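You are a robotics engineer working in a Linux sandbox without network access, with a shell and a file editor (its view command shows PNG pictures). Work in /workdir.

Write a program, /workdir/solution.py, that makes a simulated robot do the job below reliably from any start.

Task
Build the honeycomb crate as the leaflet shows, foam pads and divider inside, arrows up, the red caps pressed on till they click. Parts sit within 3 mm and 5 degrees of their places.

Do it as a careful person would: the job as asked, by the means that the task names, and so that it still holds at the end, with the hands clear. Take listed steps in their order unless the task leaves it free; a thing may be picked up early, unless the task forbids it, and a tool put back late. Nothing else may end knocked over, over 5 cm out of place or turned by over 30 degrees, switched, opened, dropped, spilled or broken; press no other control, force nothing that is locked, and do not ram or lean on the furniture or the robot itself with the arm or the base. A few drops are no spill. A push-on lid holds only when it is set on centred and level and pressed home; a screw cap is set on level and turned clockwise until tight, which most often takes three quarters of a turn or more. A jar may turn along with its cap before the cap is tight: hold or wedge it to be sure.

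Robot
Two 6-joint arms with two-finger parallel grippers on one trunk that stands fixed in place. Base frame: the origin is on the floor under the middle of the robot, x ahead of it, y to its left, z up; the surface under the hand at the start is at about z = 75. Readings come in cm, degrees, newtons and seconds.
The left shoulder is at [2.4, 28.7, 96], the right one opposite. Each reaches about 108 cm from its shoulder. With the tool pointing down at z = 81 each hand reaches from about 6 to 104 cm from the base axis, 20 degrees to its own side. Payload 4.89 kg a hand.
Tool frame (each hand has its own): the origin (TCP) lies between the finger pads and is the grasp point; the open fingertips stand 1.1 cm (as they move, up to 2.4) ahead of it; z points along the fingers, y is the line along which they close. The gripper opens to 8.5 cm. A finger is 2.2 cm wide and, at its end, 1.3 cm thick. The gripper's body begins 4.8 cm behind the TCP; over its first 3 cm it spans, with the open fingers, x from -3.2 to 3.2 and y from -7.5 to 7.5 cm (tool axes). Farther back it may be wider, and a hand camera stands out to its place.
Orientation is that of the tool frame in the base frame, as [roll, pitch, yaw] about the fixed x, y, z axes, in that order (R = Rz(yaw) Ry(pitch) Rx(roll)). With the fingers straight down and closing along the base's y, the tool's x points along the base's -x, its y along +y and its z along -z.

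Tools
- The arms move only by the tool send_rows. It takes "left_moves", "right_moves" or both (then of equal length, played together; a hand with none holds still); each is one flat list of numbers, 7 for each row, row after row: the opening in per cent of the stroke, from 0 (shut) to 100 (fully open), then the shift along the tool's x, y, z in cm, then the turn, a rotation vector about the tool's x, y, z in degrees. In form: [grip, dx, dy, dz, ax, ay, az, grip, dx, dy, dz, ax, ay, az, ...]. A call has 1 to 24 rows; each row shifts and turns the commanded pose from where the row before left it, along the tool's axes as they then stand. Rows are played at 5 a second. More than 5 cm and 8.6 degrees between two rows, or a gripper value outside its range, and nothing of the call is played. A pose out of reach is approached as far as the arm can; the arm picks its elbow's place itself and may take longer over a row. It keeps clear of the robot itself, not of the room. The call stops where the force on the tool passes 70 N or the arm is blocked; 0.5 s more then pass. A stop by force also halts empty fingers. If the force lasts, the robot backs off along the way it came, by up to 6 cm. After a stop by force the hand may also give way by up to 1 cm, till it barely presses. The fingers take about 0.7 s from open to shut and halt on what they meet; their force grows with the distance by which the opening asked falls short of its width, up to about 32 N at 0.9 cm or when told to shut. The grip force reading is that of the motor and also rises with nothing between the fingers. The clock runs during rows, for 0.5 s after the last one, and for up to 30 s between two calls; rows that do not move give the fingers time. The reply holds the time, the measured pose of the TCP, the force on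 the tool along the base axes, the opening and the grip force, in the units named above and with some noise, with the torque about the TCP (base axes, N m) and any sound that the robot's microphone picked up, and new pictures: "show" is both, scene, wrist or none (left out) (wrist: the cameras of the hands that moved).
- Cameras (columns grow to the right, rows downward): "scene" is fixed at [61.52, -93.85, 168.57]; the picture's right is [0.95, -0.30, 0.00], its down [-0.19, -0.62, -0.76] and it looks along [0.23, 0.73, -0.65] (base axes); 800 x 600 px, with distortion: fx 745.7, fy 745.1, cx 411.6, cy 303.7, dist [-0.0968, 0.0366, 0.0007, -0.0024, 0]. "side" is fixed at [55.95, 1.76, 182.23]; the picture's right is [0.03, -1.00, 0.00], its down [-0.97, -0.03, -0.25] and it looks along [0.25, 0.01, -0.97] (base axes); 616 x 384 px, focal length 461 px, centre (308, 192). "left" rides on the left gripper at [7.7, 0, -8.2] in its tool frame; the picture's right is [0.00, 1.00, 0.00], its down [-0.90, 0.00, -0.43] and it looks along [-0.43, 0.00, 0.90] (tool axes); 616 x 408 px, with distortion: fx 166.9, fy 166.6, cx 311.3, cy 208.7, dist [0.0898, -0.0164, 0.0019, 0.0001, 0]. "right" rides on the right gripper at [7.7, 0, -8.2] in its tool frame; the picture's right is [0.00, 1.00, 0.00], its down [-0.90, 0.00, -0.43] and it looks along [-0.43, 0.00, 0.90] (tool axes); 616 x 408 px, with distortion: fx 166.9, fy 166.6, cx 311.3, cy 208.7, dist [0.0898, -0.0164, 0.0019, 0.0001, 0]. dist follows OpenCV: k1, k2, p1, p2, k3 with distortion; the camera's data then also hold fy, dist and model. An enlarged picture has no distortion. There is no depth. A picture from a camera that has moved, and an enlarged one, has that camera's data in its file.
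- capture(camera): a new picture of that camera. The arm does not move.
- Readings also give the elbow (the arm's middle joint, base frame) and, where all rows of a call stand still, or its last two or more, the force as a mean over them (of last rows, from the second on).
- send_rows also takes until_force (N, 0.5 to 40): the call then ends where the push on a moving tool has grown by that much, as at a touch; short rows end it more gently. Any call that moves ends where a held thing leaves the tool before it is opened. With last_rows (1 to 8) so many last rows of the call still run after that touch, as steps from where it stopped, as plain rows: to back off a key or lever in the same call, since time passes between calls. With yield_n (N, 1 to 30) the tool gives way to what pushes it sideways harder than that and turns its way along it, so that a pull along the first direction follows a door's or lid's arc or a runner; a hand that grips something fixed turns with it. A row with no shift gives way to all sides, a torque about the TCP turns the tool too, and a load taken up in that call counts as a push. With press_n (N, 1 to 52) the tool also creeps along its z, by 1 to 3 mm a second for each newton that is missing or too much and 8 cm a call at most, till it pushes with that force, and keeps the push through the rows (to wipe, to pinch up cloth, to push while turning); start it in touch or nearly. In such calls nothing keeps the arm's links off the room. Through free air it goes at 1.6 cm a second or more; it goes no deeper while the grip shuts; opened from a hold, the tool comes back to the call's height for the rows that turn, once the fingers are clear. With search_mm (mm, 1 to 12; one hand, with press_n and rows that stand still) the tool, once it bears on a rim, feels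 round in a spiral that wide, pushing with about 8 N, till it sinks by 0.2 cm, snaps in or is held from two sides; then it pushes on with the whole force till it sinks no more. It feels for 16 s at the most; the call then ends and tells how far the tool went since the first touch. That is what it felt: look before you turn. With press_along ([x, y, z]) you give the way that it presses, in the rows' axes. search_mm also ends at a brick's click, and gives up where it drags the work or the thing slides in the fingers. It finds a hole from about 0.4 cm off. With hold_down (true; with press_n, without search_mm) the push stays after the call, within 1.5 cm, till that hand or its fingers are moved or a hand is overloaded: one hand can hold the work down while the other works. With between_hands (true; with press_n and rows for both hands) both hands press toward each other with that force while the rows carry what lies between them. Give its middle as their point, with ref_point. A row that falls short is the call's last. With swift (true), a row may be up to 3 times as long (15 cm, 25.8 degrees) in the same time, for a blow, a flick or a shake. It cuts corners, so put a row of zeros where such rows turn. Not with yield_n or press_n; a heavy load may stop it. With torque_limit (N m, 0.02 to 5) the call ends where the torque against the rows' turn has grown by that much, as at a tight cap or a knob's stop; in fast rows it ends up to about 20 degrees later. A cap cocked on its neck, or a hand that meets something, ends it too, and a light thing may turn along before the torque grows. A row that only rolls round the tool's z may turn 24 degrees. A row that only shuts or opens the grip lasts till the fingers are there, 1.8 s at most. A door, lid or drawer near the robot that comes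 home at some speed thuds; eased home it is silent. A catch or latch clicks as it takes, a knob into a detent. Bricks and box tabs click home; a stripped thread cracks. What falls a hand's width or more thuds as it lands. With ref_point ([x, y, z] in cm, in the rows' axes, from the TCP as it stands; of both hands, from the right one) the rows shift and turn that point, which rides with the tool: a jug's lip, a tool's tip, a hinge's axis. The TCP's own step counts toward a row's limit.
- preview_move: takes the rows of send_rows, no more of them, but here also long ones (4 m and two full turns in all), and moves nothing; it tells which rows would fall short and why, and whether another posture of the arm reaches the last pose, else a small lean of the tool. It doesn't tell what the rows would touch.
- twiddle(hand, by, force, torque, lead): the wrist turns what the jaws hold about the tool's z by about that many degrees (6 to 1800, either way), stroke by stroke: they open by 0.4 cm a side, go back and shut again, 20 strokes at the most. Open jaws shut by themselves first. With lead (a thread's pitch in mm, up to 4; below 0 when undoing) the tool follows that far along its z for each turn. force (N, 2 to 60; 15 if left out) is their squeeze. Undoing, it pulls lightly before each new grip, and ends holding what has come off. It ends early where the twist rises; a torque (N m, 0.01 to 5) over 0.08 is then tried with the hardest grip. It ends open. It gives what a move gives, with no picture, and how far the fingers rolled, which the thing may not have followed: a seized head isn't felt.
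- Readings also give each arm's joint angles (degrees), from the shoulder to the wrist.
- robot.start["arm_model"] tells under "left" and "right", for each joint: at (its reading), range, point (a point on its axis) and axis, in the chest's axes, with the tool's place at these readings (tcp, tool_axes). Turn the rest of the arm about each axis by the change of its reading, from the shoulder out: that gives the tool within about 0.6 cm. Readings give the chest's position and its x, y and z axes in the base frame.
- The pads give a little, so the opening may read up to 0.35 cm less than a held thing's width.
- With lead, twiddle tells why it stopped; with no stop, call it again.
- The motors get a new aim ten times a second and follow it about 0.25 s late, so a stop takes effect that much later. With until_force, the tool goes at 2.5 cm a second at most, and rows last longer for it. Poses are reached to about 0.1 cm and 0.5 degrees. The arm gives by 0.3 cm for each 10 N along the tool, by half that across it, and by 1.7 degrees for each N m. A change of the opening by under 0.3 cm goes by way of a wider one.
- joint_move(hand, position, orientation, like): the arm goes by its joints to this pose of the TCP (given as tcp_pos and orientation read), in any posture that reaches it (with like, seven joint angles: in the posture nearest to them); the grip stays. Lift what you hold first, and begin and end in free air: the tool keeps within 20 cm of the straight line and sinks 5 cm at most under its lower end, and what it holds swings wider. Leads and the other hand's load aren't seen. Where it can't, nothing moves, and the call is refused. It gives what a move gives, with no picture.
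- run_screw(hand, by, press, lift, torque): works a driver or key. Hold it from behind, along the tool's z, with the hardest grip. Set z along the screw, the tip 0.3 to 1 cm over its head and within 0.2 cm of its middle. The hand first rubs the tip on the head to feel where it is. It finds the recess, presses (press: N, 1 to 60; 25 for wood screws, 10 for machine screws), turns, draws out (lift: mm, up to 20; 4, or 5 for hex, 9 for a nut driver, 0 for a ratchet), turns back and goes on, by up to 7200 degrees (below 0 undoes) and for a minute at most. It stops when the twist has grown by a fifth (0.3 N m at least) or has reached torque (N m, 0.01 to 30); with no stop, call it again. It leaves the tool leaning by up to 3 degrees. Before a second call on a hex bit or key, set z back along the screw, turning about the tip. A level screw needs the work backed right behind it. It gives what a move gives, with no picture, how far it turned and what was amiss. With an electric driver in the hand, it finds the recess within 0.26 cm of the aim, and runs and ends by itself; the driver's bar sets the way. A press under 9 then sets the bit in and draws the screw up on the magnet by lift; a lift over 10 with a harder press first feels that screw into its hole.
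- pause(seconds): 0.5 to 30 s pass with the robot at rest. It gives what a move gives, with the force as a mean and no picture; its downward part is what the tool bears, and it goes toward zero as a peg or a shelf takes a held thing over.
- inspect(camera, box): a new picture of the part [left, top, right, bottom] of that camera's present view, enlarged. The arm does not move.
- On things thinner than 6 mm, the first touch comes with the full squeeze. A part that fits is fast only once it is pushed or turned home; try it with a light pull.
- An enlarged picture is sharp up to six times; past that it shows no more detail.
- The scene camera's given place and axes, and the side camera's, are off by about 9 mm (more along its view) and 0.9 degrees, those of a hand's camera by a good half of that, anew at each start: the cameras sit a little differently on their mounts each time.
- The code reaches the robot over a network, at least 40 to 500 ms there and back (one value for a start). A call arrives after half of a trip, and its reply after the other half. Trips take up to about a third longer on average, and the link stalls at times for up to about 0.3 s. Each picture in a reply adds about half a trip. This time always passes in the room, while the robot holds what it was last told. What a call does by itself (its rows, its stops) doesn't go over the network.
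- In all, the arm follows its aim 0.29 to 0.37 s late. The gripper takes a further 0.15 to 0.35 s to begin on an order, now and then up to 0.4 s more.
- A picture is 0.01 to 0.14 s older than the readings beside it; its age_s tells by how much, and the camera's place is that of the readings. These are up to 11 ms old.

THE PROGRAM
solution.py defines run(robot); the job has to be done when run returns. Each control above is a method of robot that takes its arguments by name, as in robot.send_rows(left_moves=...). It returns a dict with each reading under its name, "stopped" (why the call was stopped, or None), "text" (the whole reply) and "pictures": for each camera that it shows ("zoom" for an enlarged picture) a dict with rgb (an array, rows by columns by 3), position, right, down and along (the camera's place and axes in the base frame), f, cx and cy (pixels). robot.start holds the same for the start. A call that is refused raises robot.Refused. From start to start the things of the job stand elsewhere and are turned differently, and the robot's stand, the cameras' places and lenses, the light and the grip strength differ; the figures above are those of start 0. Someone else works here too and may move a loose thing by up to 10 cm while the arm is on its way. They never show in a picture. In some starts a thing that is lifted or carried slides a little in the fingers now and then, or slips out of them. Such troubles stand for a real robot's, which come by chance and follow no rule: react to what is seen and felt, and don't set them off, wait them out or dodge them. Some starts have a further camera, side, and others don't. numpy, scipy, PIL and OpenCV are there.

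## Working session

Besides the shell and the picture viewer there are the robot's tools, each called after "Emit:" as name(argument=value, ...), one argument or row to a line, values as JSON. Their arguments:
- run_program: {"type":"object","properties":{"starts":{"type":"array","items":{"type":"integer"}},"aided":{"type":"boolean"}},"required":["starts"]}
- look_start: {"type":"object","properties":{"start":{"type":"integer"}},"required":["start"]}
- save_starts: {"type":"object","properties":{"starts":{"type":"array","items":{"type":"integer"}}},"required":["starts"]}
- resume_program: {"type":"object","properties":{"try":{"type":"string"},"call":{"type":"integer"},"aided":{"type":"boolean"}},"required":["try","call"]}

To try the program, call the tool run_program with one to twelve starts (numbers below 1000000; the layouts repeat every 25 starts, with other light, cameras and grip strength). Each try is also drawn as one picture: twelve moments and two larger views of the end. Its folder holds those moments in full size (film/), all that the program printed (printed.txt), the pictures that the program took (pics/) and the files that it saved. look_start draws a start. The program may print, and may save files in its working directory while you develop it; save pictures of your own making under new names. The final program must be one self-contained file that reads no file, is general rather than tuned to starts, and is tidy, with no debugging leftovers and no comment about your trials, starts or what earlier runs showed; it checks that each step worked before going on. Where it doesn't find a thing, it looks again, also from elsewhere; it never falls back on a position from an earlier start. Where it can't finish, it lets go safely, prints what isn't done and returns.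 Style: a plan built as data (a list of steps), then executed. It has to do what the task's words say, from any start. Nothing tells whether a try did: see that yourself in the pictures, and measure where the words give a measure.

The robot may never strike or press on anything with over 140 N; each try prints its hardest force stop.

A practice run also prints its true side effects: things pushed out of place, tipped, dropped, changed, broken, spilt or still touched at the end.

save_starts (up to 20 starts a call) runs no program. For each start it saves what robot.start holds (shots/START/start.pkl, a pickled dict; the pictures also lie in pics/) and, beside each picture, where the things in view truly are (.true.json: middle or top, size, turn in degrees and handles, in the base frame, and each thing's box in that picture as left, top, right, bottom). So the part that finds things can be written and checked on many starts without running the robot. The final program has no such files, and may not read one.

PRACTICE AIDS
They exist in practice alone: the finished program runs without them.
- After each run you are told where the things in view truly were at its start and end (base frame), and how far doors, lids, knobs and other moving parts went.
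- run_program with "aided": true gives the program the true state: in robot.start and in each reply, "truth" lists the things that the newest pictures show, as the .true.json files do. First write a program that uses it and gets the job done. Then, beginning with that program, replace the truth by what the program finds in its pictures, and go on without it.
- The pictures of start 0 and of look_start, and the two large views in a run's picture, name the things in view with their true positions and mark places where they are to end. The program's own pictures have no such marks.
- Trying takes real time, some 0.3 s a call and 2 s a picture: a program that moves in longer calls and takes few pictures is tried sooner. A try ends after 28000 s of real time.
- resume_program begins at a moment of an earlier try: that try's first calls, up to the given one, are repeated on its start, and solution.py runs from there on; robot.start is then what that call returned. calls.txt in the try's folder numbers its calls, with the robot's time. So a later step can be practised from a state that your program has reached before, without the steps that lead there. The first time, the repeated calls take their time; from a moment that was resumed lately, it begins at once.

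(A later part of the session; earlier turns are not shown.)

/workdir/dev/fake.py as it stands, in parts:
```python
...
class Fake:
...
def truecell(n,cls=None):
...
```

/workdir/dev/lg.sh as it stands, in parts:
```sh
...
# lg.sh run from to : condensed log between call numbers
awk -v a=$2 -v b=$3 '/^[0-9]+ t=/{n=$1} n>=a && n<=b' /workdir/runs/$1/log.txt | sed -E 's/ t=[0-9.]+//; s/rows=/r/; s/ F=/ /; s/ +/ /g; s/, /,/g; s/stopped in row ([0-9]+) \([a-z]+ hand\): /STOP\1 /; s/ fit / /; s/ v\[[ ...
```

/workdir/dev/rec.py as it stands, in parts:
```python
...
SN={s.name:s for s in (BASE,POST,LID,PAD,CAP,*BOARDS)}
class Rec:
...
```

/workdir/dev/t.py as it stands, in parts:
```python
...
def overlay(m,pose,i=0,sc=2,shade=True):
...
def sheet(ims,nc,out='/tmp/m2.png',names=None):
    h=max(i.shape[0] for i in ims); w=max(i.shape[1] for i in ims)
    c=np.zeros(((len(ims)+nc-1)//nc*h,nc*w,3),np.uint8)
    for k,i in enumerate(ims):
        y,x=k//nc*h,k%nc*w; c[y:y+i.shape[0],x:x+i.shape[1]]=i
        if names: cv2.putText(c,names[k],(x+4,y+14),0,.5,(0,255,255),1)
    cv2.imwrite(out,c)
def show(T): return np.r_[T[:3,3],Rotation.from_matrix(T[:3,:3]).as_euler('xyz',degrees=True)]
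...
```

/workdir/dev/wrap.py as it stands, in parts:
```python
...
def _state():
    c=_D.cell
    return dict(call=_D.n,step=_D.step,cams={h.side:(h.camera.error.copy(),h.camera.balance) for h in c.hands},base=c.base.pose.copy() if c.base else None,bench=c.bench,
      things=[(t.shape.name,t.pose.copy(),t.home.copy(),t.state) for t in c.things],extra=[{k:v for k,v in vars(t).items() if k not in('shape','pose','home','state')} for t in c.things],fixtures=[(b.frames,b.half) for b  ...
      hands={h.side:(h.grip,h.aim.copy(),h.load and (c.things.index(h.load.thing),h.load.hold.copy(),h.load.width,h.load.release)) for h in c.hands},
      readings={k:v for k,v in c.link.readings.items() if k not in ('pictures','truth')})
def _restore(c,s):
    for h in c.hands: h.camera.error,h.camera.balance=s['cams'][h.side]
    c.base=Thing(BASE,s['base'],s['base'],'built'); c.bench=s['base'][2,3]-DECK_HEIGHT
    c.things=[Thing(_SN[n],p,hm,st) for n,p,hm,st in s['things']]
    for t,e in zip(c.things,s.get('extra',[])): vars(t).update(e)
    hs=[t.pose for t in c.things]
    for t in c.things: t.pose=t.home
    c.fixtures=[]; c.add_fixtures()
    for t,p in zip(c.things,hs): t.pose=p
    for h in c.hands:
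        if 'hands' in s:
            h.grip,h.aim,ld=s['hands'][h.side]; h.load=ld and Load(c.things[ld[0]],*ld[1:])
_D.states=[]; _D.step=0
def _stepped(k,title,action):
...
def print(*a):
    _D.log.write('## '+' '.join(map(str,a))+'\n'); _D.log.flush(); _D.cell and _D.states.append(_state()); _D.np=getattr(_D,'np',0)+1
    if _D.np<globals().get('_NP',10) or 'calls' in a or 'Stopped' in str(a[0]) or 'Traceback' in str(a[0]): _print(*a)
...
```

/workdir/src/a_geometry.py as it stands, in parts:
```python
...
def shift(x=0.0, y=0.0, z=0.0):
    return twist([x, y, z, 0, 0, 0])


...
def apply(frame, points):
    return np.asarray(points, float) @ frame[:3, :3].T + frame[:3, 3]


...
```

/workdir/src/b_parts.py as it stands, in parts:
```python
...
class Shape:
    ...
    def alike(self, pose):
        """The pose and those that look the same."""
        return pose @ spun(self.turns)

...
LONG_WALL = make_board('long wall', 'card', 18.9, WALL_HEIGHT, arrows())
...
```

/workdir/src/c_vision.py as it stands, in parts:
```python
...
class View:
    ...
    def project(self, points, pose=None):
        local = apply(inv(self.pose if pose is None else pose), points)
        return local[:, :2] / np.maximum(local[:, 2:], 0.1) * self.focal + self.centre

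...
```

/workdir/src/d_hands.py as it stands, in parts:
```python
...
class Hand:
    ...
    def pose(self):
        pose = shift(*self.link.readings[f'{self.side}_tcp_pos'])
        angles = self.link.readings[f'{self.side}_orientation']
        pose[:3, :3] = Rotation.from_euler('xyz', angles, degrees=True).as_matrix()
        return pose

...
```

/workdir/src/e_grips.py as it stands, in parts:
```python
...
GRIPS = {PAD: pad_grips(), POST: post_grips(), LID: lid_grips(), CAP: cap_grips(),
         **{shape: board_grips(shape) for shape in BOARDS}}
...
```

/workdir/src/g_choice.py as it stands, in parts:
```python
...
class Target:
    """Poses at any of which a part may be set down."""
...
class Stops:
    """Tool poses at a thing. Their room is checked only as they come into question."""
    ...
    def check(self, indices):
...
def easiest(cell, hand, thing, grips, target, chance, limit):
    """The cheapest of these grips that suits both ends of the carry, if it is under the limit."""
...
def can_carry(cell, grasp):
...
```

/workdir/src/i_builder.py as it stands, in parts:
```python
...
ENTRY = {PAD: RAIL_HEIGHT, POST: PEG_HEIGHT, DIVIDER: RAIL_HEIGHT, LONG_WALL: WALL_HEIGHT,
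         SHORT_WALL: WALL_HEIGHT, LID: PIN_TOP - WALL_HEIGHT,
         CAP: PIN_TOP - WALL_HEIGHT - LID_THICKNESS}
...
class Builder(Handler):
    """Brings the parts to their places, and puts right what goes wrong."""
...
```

```bash
cd /workdir && grep -n "^==\|^##" runs/021_start3/log.txt | uniq -f1 -c | head -50; tail -5 runs/021_start3/log.txt | cut -c1-200; tail -3 runs/021_start3/calls.txt | cut -c1-200; cat /tmp/p1.out
```

```text
      1 1:== 0 find the base
      1 35:== 1 find the parts
      1 144:== 2 lay a foam pad
      1 169:== 3 lay a foam pad
      1 223:== 4 bring the caps within reach
      4 232:## the cap is not where it was; trying again
      1 427:## the cap is not to be found; trying again
      3 446:## the cap is not where it was; trying again
      1 607:== 5 set a corner post
      1 636:== 6 set a corner post
      1 664:== 7 set a corner post
      1 695:== 8 set a corner post
      1 723:== 9 stand the divider
      1 748:== 10 look over the crate
      1 776:== 11 slide in a long wall
     24 777:## no hand can get at the long wall; trying again
      1 801:## Stopped: too many attempts have failed. Not done: slide in a long wall; slide in a long wall; look over the crate; slide in a short wall; slide in a short wall; look over the crate; put on the lid; press on a cap; press on a cap; press on a cap; press on a cap; look over the crate
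      1 804:## calls 696 pictures 237 cpu 814 clock 1800.0
## no hand can get at the long wall; trying again
## Stopped: too many attempts have failed. Not done: slide in a long wall; slide in a long wall; look over the crate; slide in a short wall; slide in a short wall; look over the crate; put on the lid;
695 t=1796.7 left rows=16  p=[51.95, 31.73, 108.12] o=[-180.0, -0.1, -179.8] w=8.52 F=[ 0.3 -0.1  0.5]  
696 t=1800.0 right rows=13  p=[52.09, -32.34, 108.24] o=[-179.8, 0.2, -179.6] w=8.5 F=[-0.4 -0.2  0.4]  
## calls 696 pictures 237 cpu 814 clock 1800.0
694 1762.8 s inspect
695 1796.7 s send_rows
696 1800.0 s send_rows
1 45s pL2.2/0,0 pL2.9/6,6 stL1.2(85,29) stL2.8(86,38) stL4.6(91,32) stL5.4(92,41) pR1.5/0,0 pR3.5/20,20 pR1.0/0,0 pR0.6/0,0 dR2.4/0,0 lR2.8/10,10 lR0.8/0,0 sR3.6/5,5 sR1.4/0,0 lL1.8/0,0 cL1.3/0,0 cL1.2/0,0 cL1.8/0,0 cL3.6/10,10
2 45s pL2.4/0,0 pL3.2/6,6 stL3.2(89,37) stL2.6(89,30) stL4.9(94,41) stL5.2(95,30) pR1.5/0,0 pR3.5/20,20 pR1.0/0,0 pR0.6/0,0 dR2.4/0,0 lR2.8/10,10 lR0.8/0,0 sR3.6/5,5 sR1.4/0,0 lL1.8/0,0 cL1.3/0,0 cL1.2/0,0 cL2.2/0,0 cL3.6/10,10
4 58s pL2.2/0,0 pL3.2/6,6 stL1.7(89,34) stL2.0(89,28) stL4.5(92,40) stL4.4(95,25) pR1.5/0,0 pR3.5/20,20 pR1.0/0,0 pR0.6/0,0 dR2.4/0,0 lR2.8/10,10 lR0.8/0,0 sR3.6/5,5 sR1.4/0,0 lL1.8/0,0 cL1.3/0,0 cL1.2/0,0 cL2.0/5,5 cL3.3/10,10
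5 56s pL2.2/0,0 pL4.0/8,8 stL1.7(88,37) stL2.4(89,27) stL3.6(93,41) stL4.7(95,30) pR1.5/0,0 pR3.5/20,20 pR1.0/0,0 pR0.6/0,0 dR2.4/0,0 lR2.8/10,10 lR0.8/0,0 sR3.6/5,5 sR1.4/0,0 lL1.8/0,0 cL1.3/0,0 cL1.2/0,0 cL2.2/0,0 cL3.6/10,10
6 57s pL3.8/6,6 pL3.1/6,6 stL1.4(88,33) stL3.0(90,39) stL2.9(92,28) stL4.3(96,34) pR1.5/0,0 pR3.5/20,20 pR1.0/0,0 pR0.6/0,0 dR2.4/0,0 lR2.8/10,10 lR0.8/0,0 sR3.6/5,5 sR1.4/0,0 lL1.8/0,0 cL1.3/0,0 cL1.3/0,0 cL2.0/5,5 cL3.4/10,10
7 48s pL2.7/0,0 pL3.1/6,6 stL1.3(87,35) stL3.2(88,29) stL4.8(92,42) stL5.0(94,33) pR1.5/0,0 pR3.5/20,20 pR1.0/0,0 pR0.6/0,0 dR2.4/0,0 lR2.8/10,10 lR0.8/0,0 sR3.6/5,5 sR1.4/0,0 lL1.8/0,0 cL1.3/0,0 cL1.2/0,0 cL2.0/0,0 cL3.6/10,10
8 49s pL2.2/0,0 pL3.7/6,6 stL1.7(87,37) stL2.9(88,31) stL4.4(92,43) stL4.2(93,27) pR1.5/0,0 pR3.5/20,20 pR1.0/0,0 pR0.6/0,0 dR2.4/0,0 lR2.8/10,10 lR0.8/0,0 sR3.6/5,5 sR1.4/0,0 lL1.9/0,0 cL1.3/0,0 cL1.2/0,0 cL1.9/0,0 cL4.1/15,15
9 44s pL2.2/0,0 pL3.1/6,6 stL2.3(87,34) stL2.3(87,28) stL4.9(87,40) stL5.7(93,33) pR1.5/0,0 pR3.5/20,20 pR1.0/0,0 pR0.6/0,0 dR2.4/0,0 lR2.8/10,10 lR0.8/0,0 sR3.6/5,5 sR1.4/0,0 lL1.8/0,0 cL1.3/0,0 cL1.3/0,0 cL1.8/0,0 cL3.5/10,10
10 36s pL2.5/0,0 pL3.1/6,6 stL2.0(88,36) stL3.8(88,30) stL4.4(90,43) stL5.6(94,30) pR1.5/0,0 pR3.5/20,20 pR1.0/0,0 pR0.6/0,0 dR2.4/0,0 lR2.8/10,10 lR0.8/0,0 sR3.6/5,5 sR1.4/0,0 lL1.9/0,0 cL1.3/0,0 cL1.2/0,0 cL2.0/0,0 cL4.1/15,15
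11 44s pL2.2/0,0 pL3.8/12,12 stL2.3(89,35) stL2.8(89,29) stL4.9(95,39) stL4.2(95,25) pR1.5/0,0 pR3.5/20,20 pR1.0/0,0 pR0.6/0,0 dR2.4/0,0 lR2.8/10,10 lR0.8/0,0 sR3.6/5,5 sR1.4/0,0 lL1.8/0,0 cL1.3/0,0 cL1.2/0,0 cL2.3/0,0 cL3.5/10,10
12 43s pL2.2/0,0 pL4.4/8,8 stL1.8(88,38) stL2.5(89,28) stL3.8(94,42) stL5.6(95,32) pR1.5/0,0 pR3.5/20,20 pR1.0/0,0 pR0.6/0,0 dR2.4/0,0 lR2.8/10,10 lR0.8/0,0 sR3.6/5,5 sR1.4/0,0 lL1.9/0,0 cL1.3/0,0 cL1.4/0,0 cL2.2/0,0 cL3.7/10,10
13 44s pL2.5/0,0 pL3.0/6,6 stL1.9(89,34) stL2.0(89,27) stL4.9(93,40) stL5.4(95,25) pR1.5/0,0 pR3.5/20,20 pR1.0/0,0 pR0.6/0,0 dR2.4/0,0 lR2.8/10,10 lR0.8/0,0 sR3.6/5,5 sR1.4/0,0 lL1.8/0,0 cL1.3/0,0 cL1.2/0,0 cL2.1/5,5 cL3.3/10,10
14 44s pL2.2/0,0 pL3.3/6,6 stL1.5(86,30) stL2.6(88,36) stL2.7(92,30) stL5.0(94,40) pR1.5/0,0 pR3.5/20,20 pR1.0/0,0 pR0.6/0,0 dR2.4/0,0 lR2.8/10,10 lR0.8/0,0 sR3.6/5,5 sR1.4/0,0 lL1.9/0,0 cL1.3/0,0 cL1.2/0,0 cL1.7/0,0 cL3.5/10,10
15 43s pL2.5/0,0 pL3.1/6,6 stL2.3(88,35) stL1.8(89,29) stL5.7(90,41) stL3.4(95,32) pR1.5/0,0 pR3.5/20,20 pR1.0/0,0 pR0.6/0,0 dR2.4/0,0 lR2.8/10,10 lR0.8/0,0 sR3.6/5,5 sR1.4/0,0 lL1.9/0,0 cL1.3/0,0 cL1.2/0,0 cL2.2/0,0 cL3.6/10,10
16 44s pL2.3/0,0 pL3.1/6,6 stL1.8(86,35) stL4.0(86,28) stL3.9(91,39) stL4.5(93,29) pR1.5/0,0 pR3.5/20,20 pR1.0/0,0 pR0.6/0,0 dR2.4/0,0 lR2.8/10,10 lR0.8/0,0 sR3.6/5,5 sR1.4/0,0 lL1.8/0,0 cL1.3/0,0 cL1.2/0,0 cL1.9/0,0 cL3.5/10,10
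17 42s pL2.2/0,0 pL3.4/6,6 stL1.9(88,36) stL3.1(88,30) stL4.5(93,42) stL4.2(94,28) pR1.5/0,0 pR3.5/20,20 pR1.0/0,0 pR0.6/0,0 dR2.4/0,0 lR2.8/10,10 lR0.8/0,0 sR3.6/5,5 sR1.4/0,0 lL1.8/0,0 cL1.3/0,0 cL1.2/0,0 cL2.1/0,0 cL3.6/10,10
18 45s pL2.2/0,0 pL3.4/6,6 stL1.4(87,36) stL1.8(88,27) stL4.2(87,42) stL4.4(93,35) pR1.5/0,0 pR3.5/20,20 pR1.0/0,0 pR0.6/0,0 dR2.4/0,0 lR2.8/10,10 lR0.8/0,0 sR3.6/5,5 sR1.4/0,0 lL1.8/0,0 cL1.3/0,0 cL1.2/0,0 cL1.8/0,0 cL3.6/10,10
19 43s pL2.3/0,0 pL3.3/6,6 stL1.8(88,32) stL3.4(91,38) stL3.2(92,27) stL5.1(97,43) pR1.5/0,0 pR3.5/20,20 pR1.0/0,0 pR0.6/0,0 dR2.4/0,0 lR2.8/10,10 lR0.8/0,0 sR3.6/5,5 sR1.4/0,0 lL1.8/0,0 cL1.3/0,0 cL1.3/0,0 cL1.9/0,0 cL4.3/15,15
20 44s pL2.6/0,0 pL3.3/6,6 stL2.0(89,38) stL2.5(90,29) stL5.1(95,43) stL5.3(96,33) pR1.5/0,0 pR3.5/20,20 pR1.0/0,0 pR0.6/0,0 dR2.4/0,0 lR2.8/10,10 lR0.8/0,0 sR3.6/5,5 sR1.4/0,0 lL1.8/0,0 cL1.4/0,0 cL1.4/0,0 cL2.3/0,0 cL4.1/15,15
21 40s pL2.3/0,0 pL3.5/12,12 stL1.6(89,34) stL2.4(90,28) stL3.8(93,40) stL5.0(96,31) pR1.5/0,0 pR3.5/20,20 pR1.0/0,0 pR0.6/0,0 dR2.4/0,0 lR2.8/10,10 lR0.8/0,0 sR3.6/5,5 sR1.4/0,0 lL1.8/0,0 cL1.3/0,0 cL1.2/0,0 cL2.1/5,5 cL3.3/10,10
22 44s pL2.5/0,0 pL3.1/6,6 stL1.8(88,33) stL2.9(88,27) stL4.8(89,39) stL4.9(94,29) pR1.5/0,0 pR3.5/20,20 pR1.0/0,0 pR0.6/0,0 dR2.4/0,0 lR2.8/10,10 lR0.8/0,0 sR3.6/5,5 sR1.4/0,0 lL1.8/0,0 cL1.3/0,0 cL1.2/0,0 cL2.0/5,5 cL3.2/10,10
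23 42s pL2.6/0,0 pL3.0/6,6 stL1.4(87,34) stL2.2(87,28) stL3.6(87,40) stL5.7(93,32) pR1.5/0,0 pR3.5/20,20 pR1.0/0,0 pR0.6/0,0 dR2.4/0,0 lR2.8/10,10 lR0.8/0,0 sR3.6/5,5 sR1.4/0,0 lL1.8/0,0 cL1.3/0,0 cL1.2/0,0 cL1.9/0,0 cL3.5/10,10
24 43s pL2.5/0,0 pL3.1/6,6 stL1.4(89,31) stL2.0(90,37) stL4.8(95,33) stL4.4(93,43) pR1.5/0,0 pR3.5/20,20 pR1.0/0,0 pR0.6/0,0 dR2.4/0,0 lR2.8/10,10 lR0.8/0,0 sR3.6/5,5 sR1.4/0,0 lL1.8/0,0 cL1.3/0,0 cL1.2/0,0 cL2.2/0,0 cL4.1/15,15
```

```bash
cd /workdir && grep "fit" runs/021_start1/log.txt | grep -v "base" | cut -c1-170 | head -60
```

```text
   fit15 discover lid v[14, 15, 16, 17] [71.53 33.47 74.98  0.    0.   88.41] e=0.96 c=0.96 err [ 0.03 -0.03  0.03] tilt 0.0/0
   fit16 discover lid v[14, 15, 16, 17] [71.53 33.47 74.98  0.    0.   88.41] e=0.96 c=0.96 err [ 0.03 -0.03  0.03] tilt 0.0/0
   fit17 discover pad v[14, 15, 16, 17] [86.36 30.62 74.98  0.    0.   94.19] e=0.92 c=0.99 err [ 0.06  0.02 -0.04] tilt 0.0/0
   fit18 discover pad v[14, 15, 16, 17] [86.36 30.62 74.98  0.    0.   94.19] e=0.92 c=0.99 err [ 0.06  0.02 -0.04] tilt 0.0/0
   fit19 discover pad v[14, 15, 16, 17] [95.54 36.39 74.98  0.    0.   84.22] e=0.71 c=0.99 err [ 0.04 -0.01 -0.04] tilt 0.0/0
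   fit20 discover pad v[14, 15, 16, 17] [95.54 36.39 74.98  0.    0.   84.22] e=0.71 c=0.99 err [ 0.04 -0.01 -0.04] tilt 0.0/0
   fit21 discover long wall v[14, 15, 16, 17] [79.57 18.   75.78  0.    0.    3.  ] e=0.50 c=0.61 err [-0.03 42.5  -0.04] tilt 0.0/0
   fit22 discover divider v[14, 15, 16, 17] [71.97 21.32 75.78  0.    0.   -3.46] e=0.45 c=0.83 err [-1.03 45.82  0.03] tilt 0.0/0
   fit23 discover cap v[18, 19, 20, 21] [  89.17   17.1    76.75 -179.3     0.57   10.75] e=0.82 c=0.91 err [-0.04 -0.09 -0.05] tilt 179.1/0
   fit24 discover cap v[18, 19, 20, 21] [89.2  17.14 74.98  0.    0.    0.  ] e=0.94 c=0.83 err [-0.   -0.06 -0.02] tilt 0.0/0
   fit25 discover cap v[18, 19, 20, 21] [  92.58    7.68   76.71 -179.07    0.5    11.08] e=0.81 c=0.84 err [-0.03 -0.01 -0.09] tilt 178.9/0
   fit26 discover cap v[18, 19, 20, 21] [92.58  7.7  74.98  0.    0.    0.  ] e=0.94 c=0.78 err [-0.02 -0.   -0.02] tilt 0.0/0
   fit27 discover cap v[18, 19, 20, 21] [  95.15    0.26   76.7  -179.1     0.92   -1.  ] e=0.77 c=0.85 err [-0.06 -0.03 -0.1 ] tilt 178.7/0
   fit28 discover cap v[18, 19, 20, 21] [95.14  0.27 74.98  0.    0.    0.  ] e=0.93 c=0.76 err [-0.06 -0.03 -0.02] tilt 0.0/0
   fit29 discover divider v[18, 19, 20, 21] [109.6   20.22  75.78   0.     0.    40.52] e=0.57 c=0.73 err [36.6  44.72  0.03] tilt 0.0/0
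   fit30 discover divider v[18, 19, 20, 21] [110.29  19.44  75.78   0.     0.    35.66] e=0.55 c=0.74 err [37.29 43.94  0.03] tilt 0.0/0
   fit31 discover post v[22, 23, 24, 25] [ 89.97 -25.5   75.78   0.     0.    90.11] e=0.87 c=0.75 err [-0.08  0.05  0.03] tilt 0.0/0
   fit32 discover post v[22, 23, 24, 25] [ 90.   -15.51  75.78   0.     0.   -90.31] e=0.84 c=0.89 err [ 0.05 -0.06  0.03] tilt 0.0/0
   fit33 discover post v[22, 23, 24, 25] [ 90.   -15.51  75.78   0.     0.   -90.33] e=0.84 c=0.89 err [ 0.05 -0.06  0.03] tilt 0.0/0
   fit34 discover post v[22, 23, 24, 25] [ 89.98 -30.47  75.78   0.     0.   174.11] e=0.79 c=0.70 err [-0.12  0.04  0.03] tilt 0.0/0
   fit35 discover post v[22, 23, 24, 25] [  89.97  -30.48   75.78    0.      0.   -176.12] e=0.83 c=0.70 err [-0.04 -0.07  0.03] tilt 0.0/0
   fit36 discover post v[22, 23, 24, 25] [ 89.98 -30.47  75.78   0.     0.   173.72] e=0.77 c=0.70 err [-0.12  0.04  0.03] tilt 0.0/0
   fit37 discover post v[22, 23, 24, 25] [ 89.97 -20.53  75.78   0.     0.     0.22] e=0.86 c=0.74 err [0.02 0.02 0.03] tilt 0.0/0
   fit38 discover post v[22, 23, 24, 25] [ 89.97 -20.53  75.78   0.     0.     0.23] e=0.86 c=0.74 err [0.02 0.02 0.03] tilt 0.0/0
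   fit39 discover long wall v[22, 23, 24, 25] [ 76.31 -24.51  75.78   0.     0.    89.98] e=0.89 c=0.96 err [ 0.01 -0.01 -0.04] tilt 0.0/0
   fit40 discover long wall v[22, 23, 24, 25] [ 76.31 -24.51  75.78   0.     0.    90.01] e=0.89 c=0.96 err [ 0.01 -0.01 -0.04] tilt 0.0/0
   fit41 discover long wall v[22, 23, 24, 25] [  79.63  -24.56   85.59 -179.02   -0.73   90.54] e=0.95 c=0.98 err [-0.06  0.   -0.18] tilt 178.8/0
   fit42 discover long wall v[22, 23, 24, 25] [ 79.56 -24.51  75.78   0.     0.    89.92] e=0.96 c=0.91 err [-0.04 -0.01 -0.04] tilt 0.0/0
   fit43 discover divider v[22, 23, 24, 25] [ 73.12 -24.52  75.78   0.     0.    89.96] e=0.96 c=0.66 err [ 0.12 -0.02  0.03] tilt 0.0/0
   fit44 discover divider v[22, 23, 24, 25] [ 73.12 -24.52  75.78   0.     0.    89.96] e=0.96 c=0.66 err [ 0.12 -0.02  0.03] tilt 0.0/0
   fit45 discover short wall v[22, 23, 24, 25] [ 66.45 -24.5   75.78   0.     0.    89.9 ] e=0.91 c=0.95 err [ 0.05  0.   -0.04] tilt 0.0/0
   fit46 discover short wall v[22, 23, 24, 25] [ 66.45 -24.5   75.78   0.     0.    89.92] e=0.91 c=0.95 err [ 0.05  0.   -0.04] tilt 0.0/0
   fit47 discover short wall v[22, 23, 24, 25] [ 69.72 -24.5   75.78   0.     0.    90.04] e=0.85 c=0.95 err [ 0.02  0.   -0.04] tilt 0.0/0
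   fit48 discover short wall v[22, 23, 24, 25] [ 69.72 -24.5   75.78   0.     0.    90.05] e=0.85 c=0.95 err [ 0.02  0.   -0.04] tilt 0.0/0
   fit49 discover cap v[26, 27, 28, 29] [ 91.93  -7.21  76.47 177.69  -1.31   1.52] e=0.81 c=0.72 err [ 0.05  0.05 -0.33] tilt 177.3/0
   fit50 discover cap v[26, 27, 28, 29] [91.89 -7.33 74.98  0.    0.    0.  ] e=0.90 c=0.73 err [-0.01 -0.03 -0.02] tilt 0.0/0
   fit51 discover short wall v[26, 27, 28, 29] [ 77.27 -26.63  75.78   0.     0.    88.57] e=0.68 c=0.97 err [ 7.57 -2.13 -0.04] tilt 0.0/0
   fit52 discover short wall v[26, 27, 28, 29] [  77.36  -26.26   85.73 -178.28    1.19   90.05] e=0.67 c=0.96 err [ 7.51 -1.86 -0.04] tilt 177.9/0
   fit53 discover short wall v[30, 31, 32, 33] [ 81.36  23.12  75.78   0.     0.   104.74] e=0.31 c=0.88 err [11.66 47.62 -0.04] tilt 0.0/0
   fit54 discover short wall v[34, 35, 36, 37] [75.43 17.93 75.78  0.    0.   -0.71] e=0.54 c=0.90 err [ 5.73 42.43 -0.04] tilt 0.0/0
   fit55 discover short wall v[38, 39, 40, 41] [ 69.71 -24.45  75.78   0.     0.    90.11] e=0.97 c=0.96 err [ 0.01  0.05 -0.04] tilt 0.0/0
   fit56 discover short wall v[38, 39, 40, 41] [ 69.71 -24.45  75.78   0.     0.    90.08] e=0.96 c=0.96 err [ 0.01  0.05 -0.04] tilt 0.0/0
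   fit57 discover cap v[50, 51, 52, 53] [  95.19    0.25   76.65 -179.03    0.91   -2.16] e=0.78 c=0.88 err [-0.02 -0.03 -0.15] tilt 178.7/0
   fit58 discover cap v[50, 51, 52, 53] [95.17  0.27 74.98  0.    0.    0.  ] e=0.94 c=0.79 err [-0.03 -0.03 -0.02] tilt 0.0/0
```

```bash
cd /workdir && cat >> dev/rec.py <<'EOF'
_w=open('/workdir/dev/wrap.py').read(); _SN=SN; exec(_w[_w.index('def _restore'):_w.index('_D.states=[]')])
def cell_at(R,k,n=0):
    s=R.r['states'][k]; r=Fake(n); c=Builder(r); c.fake=r; r.st.update(s['readings']); c.link.readings=dict(r.st); _restore(c,s)
    c.assigned=[t for t in c.things if t.place is not None]; return c
def states(R): return [(k,s['step'],s['call']) for k,s in enumerate(R.r['states'])]
EOF
cat > /tmp/a.py <<'EOF'
exec(open('/workdir/dev/rec.py').read())
R=Rec('021_start3'); k=[k for k,st,c in states(R) if st==11][0]; c=cell_at(R,k,3)
for t in c.things: print(t.shape.name,t.state,show(t.pose))
shape=LONG_WALL; things=[t for t in c.things if t.shape is shape]; place=shift(0,-7.2)
tg=Target(shape.alike(c.base.pose@place),ENTRY[shape],0)
for t in things:
  for h in c.hands:
    g=easiest(c,h,t,GRIPS[shape][0],tg,0,np.inf); print(h.side,g and (g.cost,can_carry(c,g)))
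R1=Rec('021_start1'); 
ims=[]
for k in (23,24):
    m,f=R1.m(k)
    for i in range(4):
        im=overlay(m,f['result'],i,6,False); p=(m.views[i].project(apply(f['result'],[[0,0,.9]]))[0]*6).astype(int); ims.append(im[max(0,p[1]-100):p[1]+100,max(0,p[0]-100):p[0]+100])
sheet(ims,4)
EOF
python3 /tmp/a.py
```

```text
lid loose [72.286 37.389 74.941  0.     0.    90.406]
pad built [78.888  3.868 80.241  0.     0.    89.83 ]
pad built [71.401  3.882 80.241  0.     0.    90.371]
cap loose [87.281 26.934 74.941  0.     0.     0.   ]
cap loose [86.231 33.019 74.941  0.     0.     0.   ]
cap loose [86.19  39.029 74.941  0.     0.    30.   ]
cap loose [ 93.205  29.003  74.941   0.      0.    -90.   ]
long wall loose [ 76.291 -24.489  75.741   0.      0.     90.004]
long wall loose [ 79.572 -24.493  85.583 179.469   0.051  89.933]
divider built [75.454  3.8   80.369 -2.068  1.391 89.997]
short wall loose [ 66.433 -24.501  75.741   0.      0.     90.566]
post built [  82.307   14.372   80.241    0.       0.    -179.741]
post built [ 68.012  14.432  80.241   0.      0.    -89.997]
short wall loose [ 69.716 -24.493  75.741   0.      0.     90.496]
post built [67.946 -6.579 80.241  0.     0.     0.647]
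post built [82.34  -6.655 80.241  0.     0.    90.377]
left None
right None
left None
right None
```

View /tmp/m2.png

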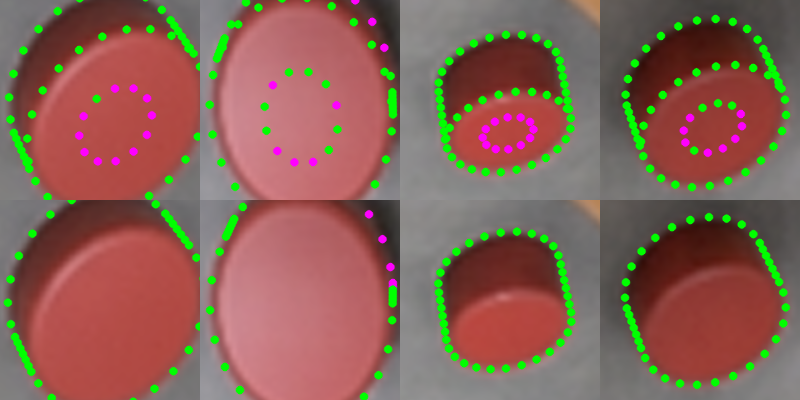

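```bash
cd /workdir && cat > /tmp/a.py <<'EOF'
exec(open('/workdir/dev/rec.py').read())
R=Rec('021_start3'); k=[k for k,st,c in states(R) if st==11][0]; c=cell_at(R,k,3)
print(show(c.base.pose))
shape=LONG_WALL; things=[t for t in c.things if t.shape is shape]; place=shift(0,-7.2)
for cc in (c,truecell(3)):
  t=[t for t in cc.things if t.shape is shape][0]; h=cc.hands[1]; g=GRIPS[shape][0]
  p=Stops(cc,h,t,t.pose@g.tools,(2,1)); p.check(np.arange(len(g.tools))); print('picks',np.isfinite(p.costs).sum(),len(g.tools))
  for goal in shape.alike(cc.base.pose@place):
    q=Stops(cc,h,t,goal@g.tools,(2,1),12.45); print('reach',np.isfinite(q.costs).sum()); q.check(np.arange(len(g.tools))); ok=np.isfinite(q.costs); print('places',ok.sum(),(ok&np.isfinite(p.costs)).sum())
    for i in np.nonzero(ok)[0][:400:40]: print(show(g.tools[i]),q.costs[i],p.costs[i])
EOF
python3 /tmp/a.py; sed -n 748,776p runs/021_start3/log.txt | grep fit | cut -c1-150
```

```text
[75.187  3.913 80.241  0.     0.    90.039]
picks 0 1388
reach 459
places 287 0
[ -0.621   0.      9.467 180.     15.    180.   ] 1.2757979485712185 inf
[ -0.821   0.     11.004 180.    -20.     -0.   ] 0.8892709906027618 inf
[ -1.617   0.      9.513 180.    -10.     -0.   ] 0.8957342733490395 inf
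[  1.386   0.     10.124 180.     25.    180.   ] 1.6237154247708854 inf
[ -3.221   0.     10.604 180.    -20.     -0.   ] 0.7281732618156332 inf
[ -4.017   0.      9.913 180.    -10.     -0.   ] 0.7666246694325731 inf
[ -5.209   0.      9.54  180.      5.    180.   ] 0.8613214022193911 inf
[ -5.821   0.     11.004 180.     20.    180.   ] 1.123183907784313 inf
reach 459
places 287 0
[  0.821   0.      9.404 180.    -20.    180.   ] 0.8025299076262697 inf
[  1.542  -0.     10.588 180.     40.     -0.   ] 1.7641814145298094 inf
[  2.4    -0.     10.828 180.     30.     -0.   ] 1.411792089374701 inf
[  3.414  -0.      9.324 180.     25.     -0.   ] 1.2218384756957341 inf
[ -1.386  -0.      9.724 180.     25.     -0.   ] 1.8029885039004225 inf
[  4.421  -0.     10.604 180.     20.     -0.   ] 1.1749375261529533 inf
[  5.209   0.      9.94  180.     -5.    180.   ] 0.7531665033893631 inf
[ -3.986  -0.     10.124 180.     25.     -0.   ] 1.699078396410985 inf
picks 900 1388
reach 455
places 449 219
[ -0.621   0.      9.467 180.     15.    180.   ] 1.2851196725167213 inf
[ -0.621   0.     10.667 180.    -15.     -0.   ] 0.9626563993955177 0.7000000000000091
[  0.379   0.     10.204 180.    -20.     -0.   ] 0.9273170830453561 0.8748570899126411
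[ -1.821   0.     10.267 180.     15.    180.   ] 1.25396949430692 1.1136674076916206
[  0.704   0.      8.846 180.     45.    180.   ] 1.9606601717798215 inf
[ -3.221   0.      9.404 180.     20.    180.   ] 1.183916224160189 inf
[ -3.776   0.     10.315 180.     35.    180.   ] 1.5603646545265686 2.0738832370245897
[  2.586   0.     10.524 180.     25.    180.   ] 1.6404520514100818 1.5339273926110577
[ -4.421   0.     10.204 180.     20.    180.   ] 1.1608057556752627 1.3878873049011458
[  3.8     0.      9.228 180.     30.    180.   ] 1.6920620405193927 inf
reach 455
places 449 219
[  0.821   0.      9.404 180.    -20.    180.   ] 0.8113495586661374 inf
[  1.965  -0.      9.726 180.     55.     -0.   ] 2.328728066433487 inf
[  2.742  -0.      9.788 180.     40.     -0.   ] 1.7641814145298094 inf
[ -0.379  -0.      9.804 180.     20.     -0.   ] 1.4189361994468253 1.6284591755000841
[  3.221  -0.      9.404 180.     20.     -0.   ] 1.183916224160189 inf
[  3.776  -0.     10.315 180.     35.     -0.   ] 1.5603646545265686 2.075680821068581
[ -0.562  -0.      9.492 180.     50.     -0.   ] 2.1490666646784673 inf
[  4.614  -0.      9.724 180.     25.     -0.   ] 1.1878828626142521 inf
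[  4.614  -0.     10.924 180.     25.     -0.   ] 1.253499965190396 1.5339273926110568
[  5.621   0.      9.467 180.    -15.    180.   ] 0.5977887073594641 inf
   fit277 fit base v[234, 235, 236] [75.19  3.91 80.24  0.    0.   90.04] e=0.95 c=0.89 
   fit278 fit pad v[234, 235, 236] [78.96  3.89 80.24  0.    0.   89.87] e=0.97 c=0.96 err [-0.04 -0.01 -0.08] tilt 0.0/0
   fit279 fit pad v[234, 235, 236] [78.93  3.88 80.2   2.74 -0.64 90.  ] e=0.97 c=0.96 err [-0.02 -0.03 -0.12] tilt 2.8/0
   fit280 fit pad v[234, 235, 236] [78.93  3.88 80.2   2.78 -0.62 90.  ] e=0.97 c=0.96 err [-0.03 -0.03 -0.12] tilt 2.9/0
   fit281 fit pad v[234, 235, 236] [71.37  3.81 80.24  0.    0.   90.33] e=0.96 c=0.97 err [-0.03  0.01 -0.08] tilt 0.0/0
   fit282 fit pad v[234, 235, 236] [71.41  3.81 80.26 -2.92 -0.28 90.34] e=0.96 c=0.97 err [-0.04  0.   -0.06] tilt 2.9/0
   fit283 fit pad v[234, 235, 236] [71.41  3.8  80.26 -2.88 -0.3  90.34] e=0.96 c=0.97 err [-0.04 -0.   -0.06] tilt 2.9/0
   fit284 fit post v[234, 235, 236] [ 68.    14.43  80.24   0.     0.   -89.8 ] e=0.91 c=0.75 err [-0.05 -0.02 -0.01] tilt 0.0/0
   fit285 fit post v[234, 235, 236] [ 67.99  14.44  80.28  -0.09   0.11 -89.77] e=0.91 c=0.75 err [-0.05 -0.02  0.03] tilt 0.1/0
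   fit286 fit post v[234, 235, 236] [ 67.99  14.44  80.27  -0.08   0.11 -89.79] e=0.91 c=0.75 err [-0.05 -0.02  0.02] tilt 0.1/0
   fit287 fit post v[234, 235, 236] [  82.39   14.4    80.24    0.      0.   -179.44] e=0.84 c=0.84 err [ 0.05  0.05 -0.01] tilt 0.0/0
   fit288 fit post v[234, 235, 236] [  82.48   14.44   80.24   -0.18    0.47 -179.4 ] e=0.86 c=0.84 err [ 0.09  0.06 -0.02] tilt 0.5/0
   fit289 fit post v[234, 235, 236] [  82.5    14.43   80.24   -0.15    0.57 -179.6 ] e=0.86 c=0.84 err [ 0.09  0.06 -0.02] tilt 0.6/0
   fit290 fit post v[234, 235, 236] [67.99 -6.6  80.24  0.    0.    2.33] e=0.90 c=0.58 err [ 0.02 -0.03 -0.01] tilt 0.0/0
   fit291 fit post v[234, 235, 236] [68.26 -7.27 80.41 -3.88 -1.33  2.32] e=0.78 c=0.69 err [ 0.13 -0.28  0.11] tilt 4.1/0
   fit292 fit post v[234, 235, 236] [68.22 -7.17 80.42 -3.47 -1.16  2.43] e=0.78 c=0.67 err [ 0.1  -0.21  0.13] tilt 3.7/0
   fit293 fit post v[234, 235, 236] [82.38 -6.6  80.24  0.    0.   90.75] e=0.86 c=0.82 err [ 0.02 -0.05 -0.01] tilt 0.0/0
   fit294 fit post v[234, 235, 236] [82.37 -6.66 80.23  0.11  0.32 90.61] e=0.86 c=0.80 err [ 0.03 -0.08 -0.03] tilt 0.3/0
   fit295 fit post v[234, 235, 236] [82.37 -6.66 80.23  0.12  0.32 90.3 ] e=0.87 c=0.80 err [ 0.03 -0.07 -0.02] tilt 0.3/0
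   fit296 fit divider v[234, 235, 236] [75.28  4.02 80.24  0.    0.   90.25] e=0.92 c=0.77 err [ 0.08  0.02 -0.01] tilt 0.0/0
   fit297 fit divider v[234, 235, 236] [75.15  4.02 79.98  0.9  -0.   90.19] e=0.96 c=0.75 err [ 0.01  0.02 -0.27] tilt 0.9/0
   fit298 fit divider v[234, 235, 236] [75.15  3.92 80.15  0.93  1.05 90.26] e=0.95 c=0.79 err [ 0.01  0.   -0.1 ] tilt 1.4/0
```

```bash
cd /workdir && sed -n 144,232p runs/021_start3/log.txt | sed -E 's/ t=[0-9.]+//; s/ +/ /g; s/stopped in row/STOP/' | cut -c1-150; sed -n 723,748p runs/021_start3/log.txt | grep fit | cut -c1-150
```

```text
== 2 lay a foam pad
139 right rows=24 p=[58.89, -16.46, 110.12] o=[177.7, 33.9, -162.7] w=8.52 F=[-1. -1. 1.] 
140 right rows=6 p=[55.59, -15.55, 112.62] o=[179.9, 35.0, -134.9] w=8.52 F=[-0.5 0.5 -0.4] 
141 left rows=20 p=[87.3, 35.76, 81.08] o=[179.8, 0.0, 102.1] w=6.64 F=[ 0.2 0. -0.2] 
 fit61 fit pad v[58] [ 87.26 35.25 74.94 0. 0. 102.37] e=0.94 c=0.94 err [ 0.06 -0.05 -0.08] tilt 0.0/0
 fit62 fit pad v[58] [ 87.26 35.25 74.94 0. 0. 102.37] e=0.94 c=0.94 err [ 0.06 -0.05 -0.08] tilt 0.0/0
 fit63 fit pad v[58] [ 87.26 35.25 74.94 0. 0. 102.37] e=0.94 c=0.94 err [ 0.06 -0.05 -0.08] tilt 0.0/0
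143 left rows=2 6 p=[87.23, 35.25, 81.31] o=[179.8, 0.0, 102.1] w=6.64 F=[ 0. 0.5 -0.3] 
144 left rows=6 6 p=[87.07, 35.03, 78.52] o=[179.8, 0.0, 102.1] w=6.64 F=[-0.5 0.7 -0.6] 
145 left rows=1 6 p=[87.39, 35.35, 78.27] o=[179.8, 0.0, 102.1] w=6.64 F=[ 0.3 0.5 -0.4] 
146 left rows=1 6 p=[87.29, 35.23, 78.25] o=[179.8, 0.0, 102.1] w=6.64 F=[-0.2 1.1 0.2] 
147 left rows=1 p=[87.3, 35.22, 78.25] o=[179.8, 0.0, 102.2] w=4.82 F=[0.5 0.6 0.5] 
148 left rows=6 20 p=[87.19, 35.17, 81.29] o=[179.8, 0.0, 102.2] w=4.82 F=[-0.1 -0.6 -0.2] 
149 left rows=17 p=[79.06, 4.05, 87.49] o=[179.7, 0.1, 89.8] w=4.82 F=[-0.6 -0.9 0.2] 
 fit64 fit base v[59, 60] [75.21 4.02 80.24 0. 0. 90. ] e=0.88 c=0.73 
 fit65 fit pad v[59, 60] [79.11 4.08 83.64 -0.39 0.12 89.81] e=0.94 c=0.96 err [ 0.01 -0.02 0.01] tilt 0.4/0
 fit66 fit pad v[59, 60] [79.11 4.08 83.64 -0.44 0.11 89.81] e=0.94 c=0.96 err [ 0.01 -0.02 0.01] tilt 0.5/0
152 left rows=3 6 p=[78.88, 3.94, 86.01] o=[179.8, 0.0, 89.8] w=4.82 F=[-1.1 -0.4 -0.2] 
153 left rows=3 6 p=[78.87, 4.02, 84.88] o=[179.7, 0.0, 89.8] w=4.82 F=[ 0.2 -0.1 -1.2] 
154 left rows=3 12 p=[78.86, 3.94, 84.18] o=[179.9, -0.1, 89.8] w=4.82 F=[-0.6 0.5 7.4] 
155 left rows=1 p=[78.86, 3.94, 84.2] o=[179.8, -0.1, 89.8] w=5.5 F=[0.6 0. 0.1] 
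156 left rows=6 10 p=[78.79, 3.98, 86.27] o=[179.8, -0.1, 89.8] w=5.5 F=[ 0.2 0.1 -0.5] 
 fit67 fit pad v[61, 62] [78.91 3.97 80.24 0. 0. 89.79] e=0.93 c=0.96 err [ 0.01 -0.03 -0.08] tilt 0.0/0
 fit68 fit pad v[61, 62] [78.91 3.98 80.32 -0.2 -0.29 89.81] e=0.94 c=0.96 err [ 0.01 -0.02 -0.01] tilt 0.3/0
 fit69 fit pad v[61, 62] [78.91 3.98 80.32 -0.19 -0.29 89.81] e=0.95 c=0.96 err [ 0.01 -0.02 -0.01] tilt 0.3/0
== 3 lay a foam pad
159 left rows=17 p=[96.54, 36.76, 81.85] o=[173.8, -0.3, 86.3] w=6.58 F=[ 0.2 0.1 -0.3] 
 fit70 fit pad v[63] [97.19 36.56 74.94 0. 0. 86.52] e=0.96 c=0.94 err [ 0.09 -0.04 -0.08] tilt 0.0/0
 fit71 fit pad v[63] [97.19 36.56 74.94 0. 0. 86.52] e=0.96 c=0.94 err [ 0.09 -0.04 -0.08] tilt 0.0/0
 fit72 fit pad v[63] [97.19 36.56 74.94 0. 0. 86.52] e=0.96 c=0.94 err [ 0.09 -0.04 -0.08] tilt 0.0/0
161 left rows=1 6 p=[96.64, 36.52, 81.48] o=[173.9, -0.3, 86.3] w=6.58 F=[-0.3 -0.6 0.2] 
162 left rows=1 6 p=[96.64, 36.52, 81.48] o=[173.8, -0.3, 86.3] w=6.58 F=[-0.2 1.4 0.1] 
163 left rows=1 6 p=[96.63, 36.63, 81.48] o=[173.8, -0.3, 86.3] w=6.58 F=[ 0. -0.6 0.8] 
164 left rows=7 6 p=[97.01, 36.43, 78.29] o=[173.8, -0.3, 86.3] w=6.58 F=[-0.4 0. -0.5] 
165 left rows=1 6 p=[96.89, 36.6, 77.99] o=[173.8, -0.3, 86.3] w=6.58 F=[-0.2 -0.9 0.2] 
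166 left rows=1 6 p=[97.03, 36.51, 78.0] o=[173.8, -0.3, 86.3] w=6.58 F=[ 0.3 0.3 -0.2] 
167 left rows=1 p=[97.02, 36.62, 78.0] o=[173.8, -0.4, 86.3] w=4.88 F=[ 0.6 -0.8 -0.2] 
168 left rows=6 20 p=[97.01, 36.73, 81.12] o=[173.8, -0.3, 86.3] w=4.88 F=[-0.3 -0.6 -0.5] 
169 left rows=19 p=[71.28, 3.58, 87.29] o=[173.9, -0.2, 90.1] w=4.88 F=[ 0.5 -0.7 -1. ] 
 fit73 fit base v[64, 65] [75.22 4.04 80.24 0. 0. 90. ] e=0.70 c=0.57 
 fit74 fit pad v[64, 65] [71.47 3.62 84.29 1.08 -0.07 90.02] e=0.94 c=0.80 err [-0.01 0.02 -0.03] tilt 1.1/1
 fit75 fit pad v[64, 65] [71.47 3.62 84.29 1.1 -0.06 90.02] e=0.94 c=0.80 err [-0.01 0.02 -0.03] tilt 1.1/1
172 left rows=5 6 p=[71.22, 4.16, 85.15] o=[172.4, -0.3, 90.1] w=4.88 F=[ 0. 0. -0.1] 
173 left rows=1 6 p=[71.33, 4.05, 85.15] o=[172.4, -0.3, 90.1] w=4.88 F=[-0.1 0.3 -0.7] 
174 left rows=1 6 p=[71.22, 3.94, 85.25] o=[172.4, -0.3, 90.1] w=4.88 F=[1. 0.3 0.2] 
175 left rows=3 6 p=[71.31, 4.06, 83.81] o=[172.4, -0.3, 90.1] w=4.88 F=[-0.1 0.7 -0.6] 
176 left rows=1 p=[71.31, 4.06, 83.81] o=[172.4, -0.3, 90.1] w=5.54 F=[1.1 0.5 0.3] 
177 left rows=7 10 p=[70.8, 3.97, 87.34] o=[172.4, -0.3, 90.1] w=5.54 F=[ 0.6 -0.7 -1. ] 
 fit76 fit pad v[66, 67] [71.78 4.11 80.24 0. 0. 90.12] e=0.95 c=0.96 err [ 0.08 0.01 -0.08] tilt 0.0/0
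 fit77 fit pad v[66, 67] [71.8 4.12 80.26 -1.07 0.07 90.07] e=0.95 c=0.96 err [ 0.08 0.02 -0.06] tilt 1.1/0
 fit78 fit pad v[66, 67] [71.8 4.12 80.26 -0.93 0.06 90.07] e=0.95 c=0.96 err [ 0.08 0.02 -0.06] tilt 0.9/0
180 left rows=7 p=[75.75, -0.86, 86.96] o=[179.5, -0.4, 90.0] w=0.0 F=[-0.1 -0.2 -1.1] 
181 left rows=6 6 p=[75.33, -0.86, 84.51] o=[179.5, -0.4, 90.0] w=0.0 F=[0. 0.2 0.7] 
182 left rows=1 6 p=[75.49, -0.97, 84.47] o=[179.5, -0.4, 90.0] w=0.0 F=[-0.5 0. 2. ] 
183 left rows=1 6 p=[75.48, -0.91, 84.47] o=[179.4, -0.3, 90.0] w=0.0 F=[-0.9 -0.5 2.2] 
184 left rows=2 8 p=[74.71, -0.72, 84.52] o=[179.6, -0.3, 90.0] w=0.0 F=[1.7 0.1 2.9] 
185 left rows=2 20 p=[75.17, -0.77, 84.3] o=[179.2, -0.4, 90.0] w=0.0 F=[0. 0.5 0.4] 
186 left rows=8 10 p=[75.19, -0.82, 87.97] o=[178.7, -0.4, 90.0] w=0.0 F=[ 0.8 -0.4 0.1] 
 fit79 fit pad v[68, 69] [71.33 4.2 80.24 0. 0. 89.62] e=0.92 c=0.97 err [ 0.03 0. -0.08] tilt 0.0/0
 fit80 fit pad v[68, 69] [71.36 4.19 80.29 -2.25 0.09 89.56] e=0.90 c=0.97 err [ 0.03 -0.01 -0.04] tilt 2.3/0
 fit81 fit pad v[68, 69] [71.36 4.19 80.29 -2.26 0.09 89.56] e=0.90 c=0.97 err [ 0.03 -0.01 -0.04] tilt 2.3/0
189 left rows=17 p=[67.1, -0.77, 86.97] o=[179.6, 0.6, 179.8] w=0.0 F=[ 0.5 0.4 -0.5] 
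190 left rows=7 6 p=[67.32, -0.84, 83.47] o=[179.6, 0.5, 179.8] w=0.0 F=[-0.9 -0.1 0.5] 
191 left rows=1 6 p=[67.19, -0.76, 83.47] o=[179.6, 0.6, 179.8] w=0.0 F=[ 0.2 -0.6 -0.3] 
192 left rows=2 8 p=[67.92, -0.82, 83.49] o=[179.6, 0.5, 179.8] w=0.0 F=[0.3 0. 0.1] 
193 left rows=2 20 p=[67.27, -0.84, 83.47] o=[179.6, 0.6, 179.8] w=0.0 F=[ 0.1 -0.2 0. ] 
194 left rows=10 10 p=[67.15, -0.88, 88.02] o=[179.5, 1.0, 179.8] w=0.0 F=[-0.1 0.1 -0.1] 
 fit82 fit pad v[70, 71] [71.52 4.23 80.24 0. 0. 90.31] e=0.86 c=0.95 err [ 0.12 0.03 -0.08] tilt 0.0/0
 fit83 fit pad v[70, 71] [71.48 4.2 80.29 0.42 -0.08 90.39] e=0.84 c=0.95 err [ 0.09 -0.01 -0.04] tilt 0.4/0
 fit84 fit pad v[70, 71] [71.48 4.2 80.29 0.38 -0.07 90.39] e=0.84 c=0.95 err [ 0.09 -0.01 -0.04] tilt 0.4/0
197 left rows=17 p=[71.59, 13.86, 87.01] o=[179.6, -0.3, 89.9] w=0.0 F=[-0.4 -0.4 -0.7] 
198 left rows=8 6 p=[71.59, 14.09, 83.41] o=[179.6, -0.3, 89.9] w=0.0 F=[-0.2 -0.3 -0.5] 
199 left rows=1 6 p=[71.59, 13.91, 83.5] o=[179.5, -0.3, 89.9] w=0.0 F=[ 0.6 0.5 -0.6] 
200 left rows=2 8 p=[71.4, 13.06, 83.49] o=[179.6, -0.3, 89.9] w=0.0 F=[-0.3 -0.7 0.3] 
201 left rows=2 20 p=[71.45, 13.65, 83.49] o=[179.5, -0.2, 89.9] w=0.0 F=[-0.6 1.1 -0.3] 
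202 left rows=9 10 p=[71.42, 13.72, 87.89] o=[179.1, -0.3, 89.9] w=0.0 F=[-0.7 -0.6 0.5] 
 fit85 fit pad v[72, 73] [71.44 4.01 80.24 0. 0. 90.33] e=0.84 c=0.93 err [ 0.04 0.11 -0.08] tilt 0.0/0
 fit86 fit pad v[72, 73] [71.41 3.96 80.33 -2.04 -0.28 90.52] e=0.86 c=0.93 err [-0.03 0.05 0.01] tilt 2.1/0
 fit87 fit pad v[72, 73] [71.41 3.96 80.34 -2.08 -0.27 90.52] e=0.86 c=0.93 err [-0.03 0.05 0.01] tilt 2.1/0
== 4 bring the caps within reach
205 left rows=18 p=[90.16, 12.74, 81.27] o=[179.5, 0.2, 177.0] w=0.0 F=[ 0.6 -0.4 -0.8] 
206 left rows=8 6 p=[90.26, 12.84, 77.65] o=[179.5, 0.2, 177.0] w=0.0 F=[-0.6 -0.3 0.1] 
207 left rows=10 8 p=[90.4, 17.43, 77.55] o=[179.5, 0.3, 177.0] w=0.0 F=[-0.4 -1.7 2.2] 
208 left rows=2 20 p=[90.31, 16.87, 77.43] o=[179.4, 0.7, 177.0] w=0.0 F=[ 0.8 -0.5 -0.1] 
209 left rows=10 10 p=[90.32, 16.86, 82.31] o=[179.0, 1.2, 177.0] w=0.0 F=[0.6 0.7 0.3] 
 fit88 fit cap v[74] [ 90.6 20. 76.69 -178.39 1.43 -2.82] e=0.66 c=0.86 err [-0.02 0.03 -0.11] tilt 177.8/0
 fit89 fit cap v[74] [ 90.6 20. 76.69 -178.39 1.43 -2.82] e=0.66 c=0.86 err [-0.02 0.03 -0.11] tilt 177.8/0
 fit90 fit cap v[74] [90.62 20.04 74.9 -0.19 0.92 0.21] e=0.90 c=0.85 err [ 0.04 0.04 -0.1 ] tilt 0.9/0
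## the cap is not where it was; trying again
   fit268 fit divider v[229] [ 73.01 -24.08  75.74   0.     0.    89.73] e=0.89 c=0.80 err [ 0.01  0.42 -0.01] tilt 0.0/0
   fit269 fit divider v[229] [ 73.02 -23.43  75.74   0.     0.    89.78] e=0.90 c=0.76 err [ 0.02  1.07 -0.01] tilt 0.0/0
   fit270 fit divider v[229] [ 73.02 -23.43  75.74   0.     0.    89.79] e=0.90 c=0.76 err [ 0.02  1.07 -0.01] tilt 0.0/0
   fit271 fit base v[230, 231] [75.25  3.95 80.24  0.    0.   89.98] e=0.80 c=0.92 
   fit272 fit divider v[230, 231] [75.3   3.21 84.16 -0.54  0.13 90.63] e=0.88 c=0.72 err [ 0.06  0.01 -0.09] tilt 0.6/0
   fit273 fit divider v[230, 231] [75.3   3.21 84.17 -0.74  0.16 90.49] e=0.87 c=0.72 err [ 0.05  0.02 -0.08] tilt 0.8/0
   fit274 fit divider v[232, 233] [75.25  4.03 80.24  0.    0.   90.28] e=0.89 c=0.66 err [ 0.05  0.03 -0.01] tilt 0.0/0
   fit275 fit divider v[232, 233] [75.52  3.84 80.37 -2.07  1.39 89.94] e=0.95 c=0.78 err [ 0.16 -0.06  0.11] tilt 2.5/0
   fit276 fit divider v[232, 233] [75.31  3.95 80.28 -0.35  0.72 90.27] e=0.91 c=0.71 err [0.09 0.   0.03] tilt 0.8/0
```

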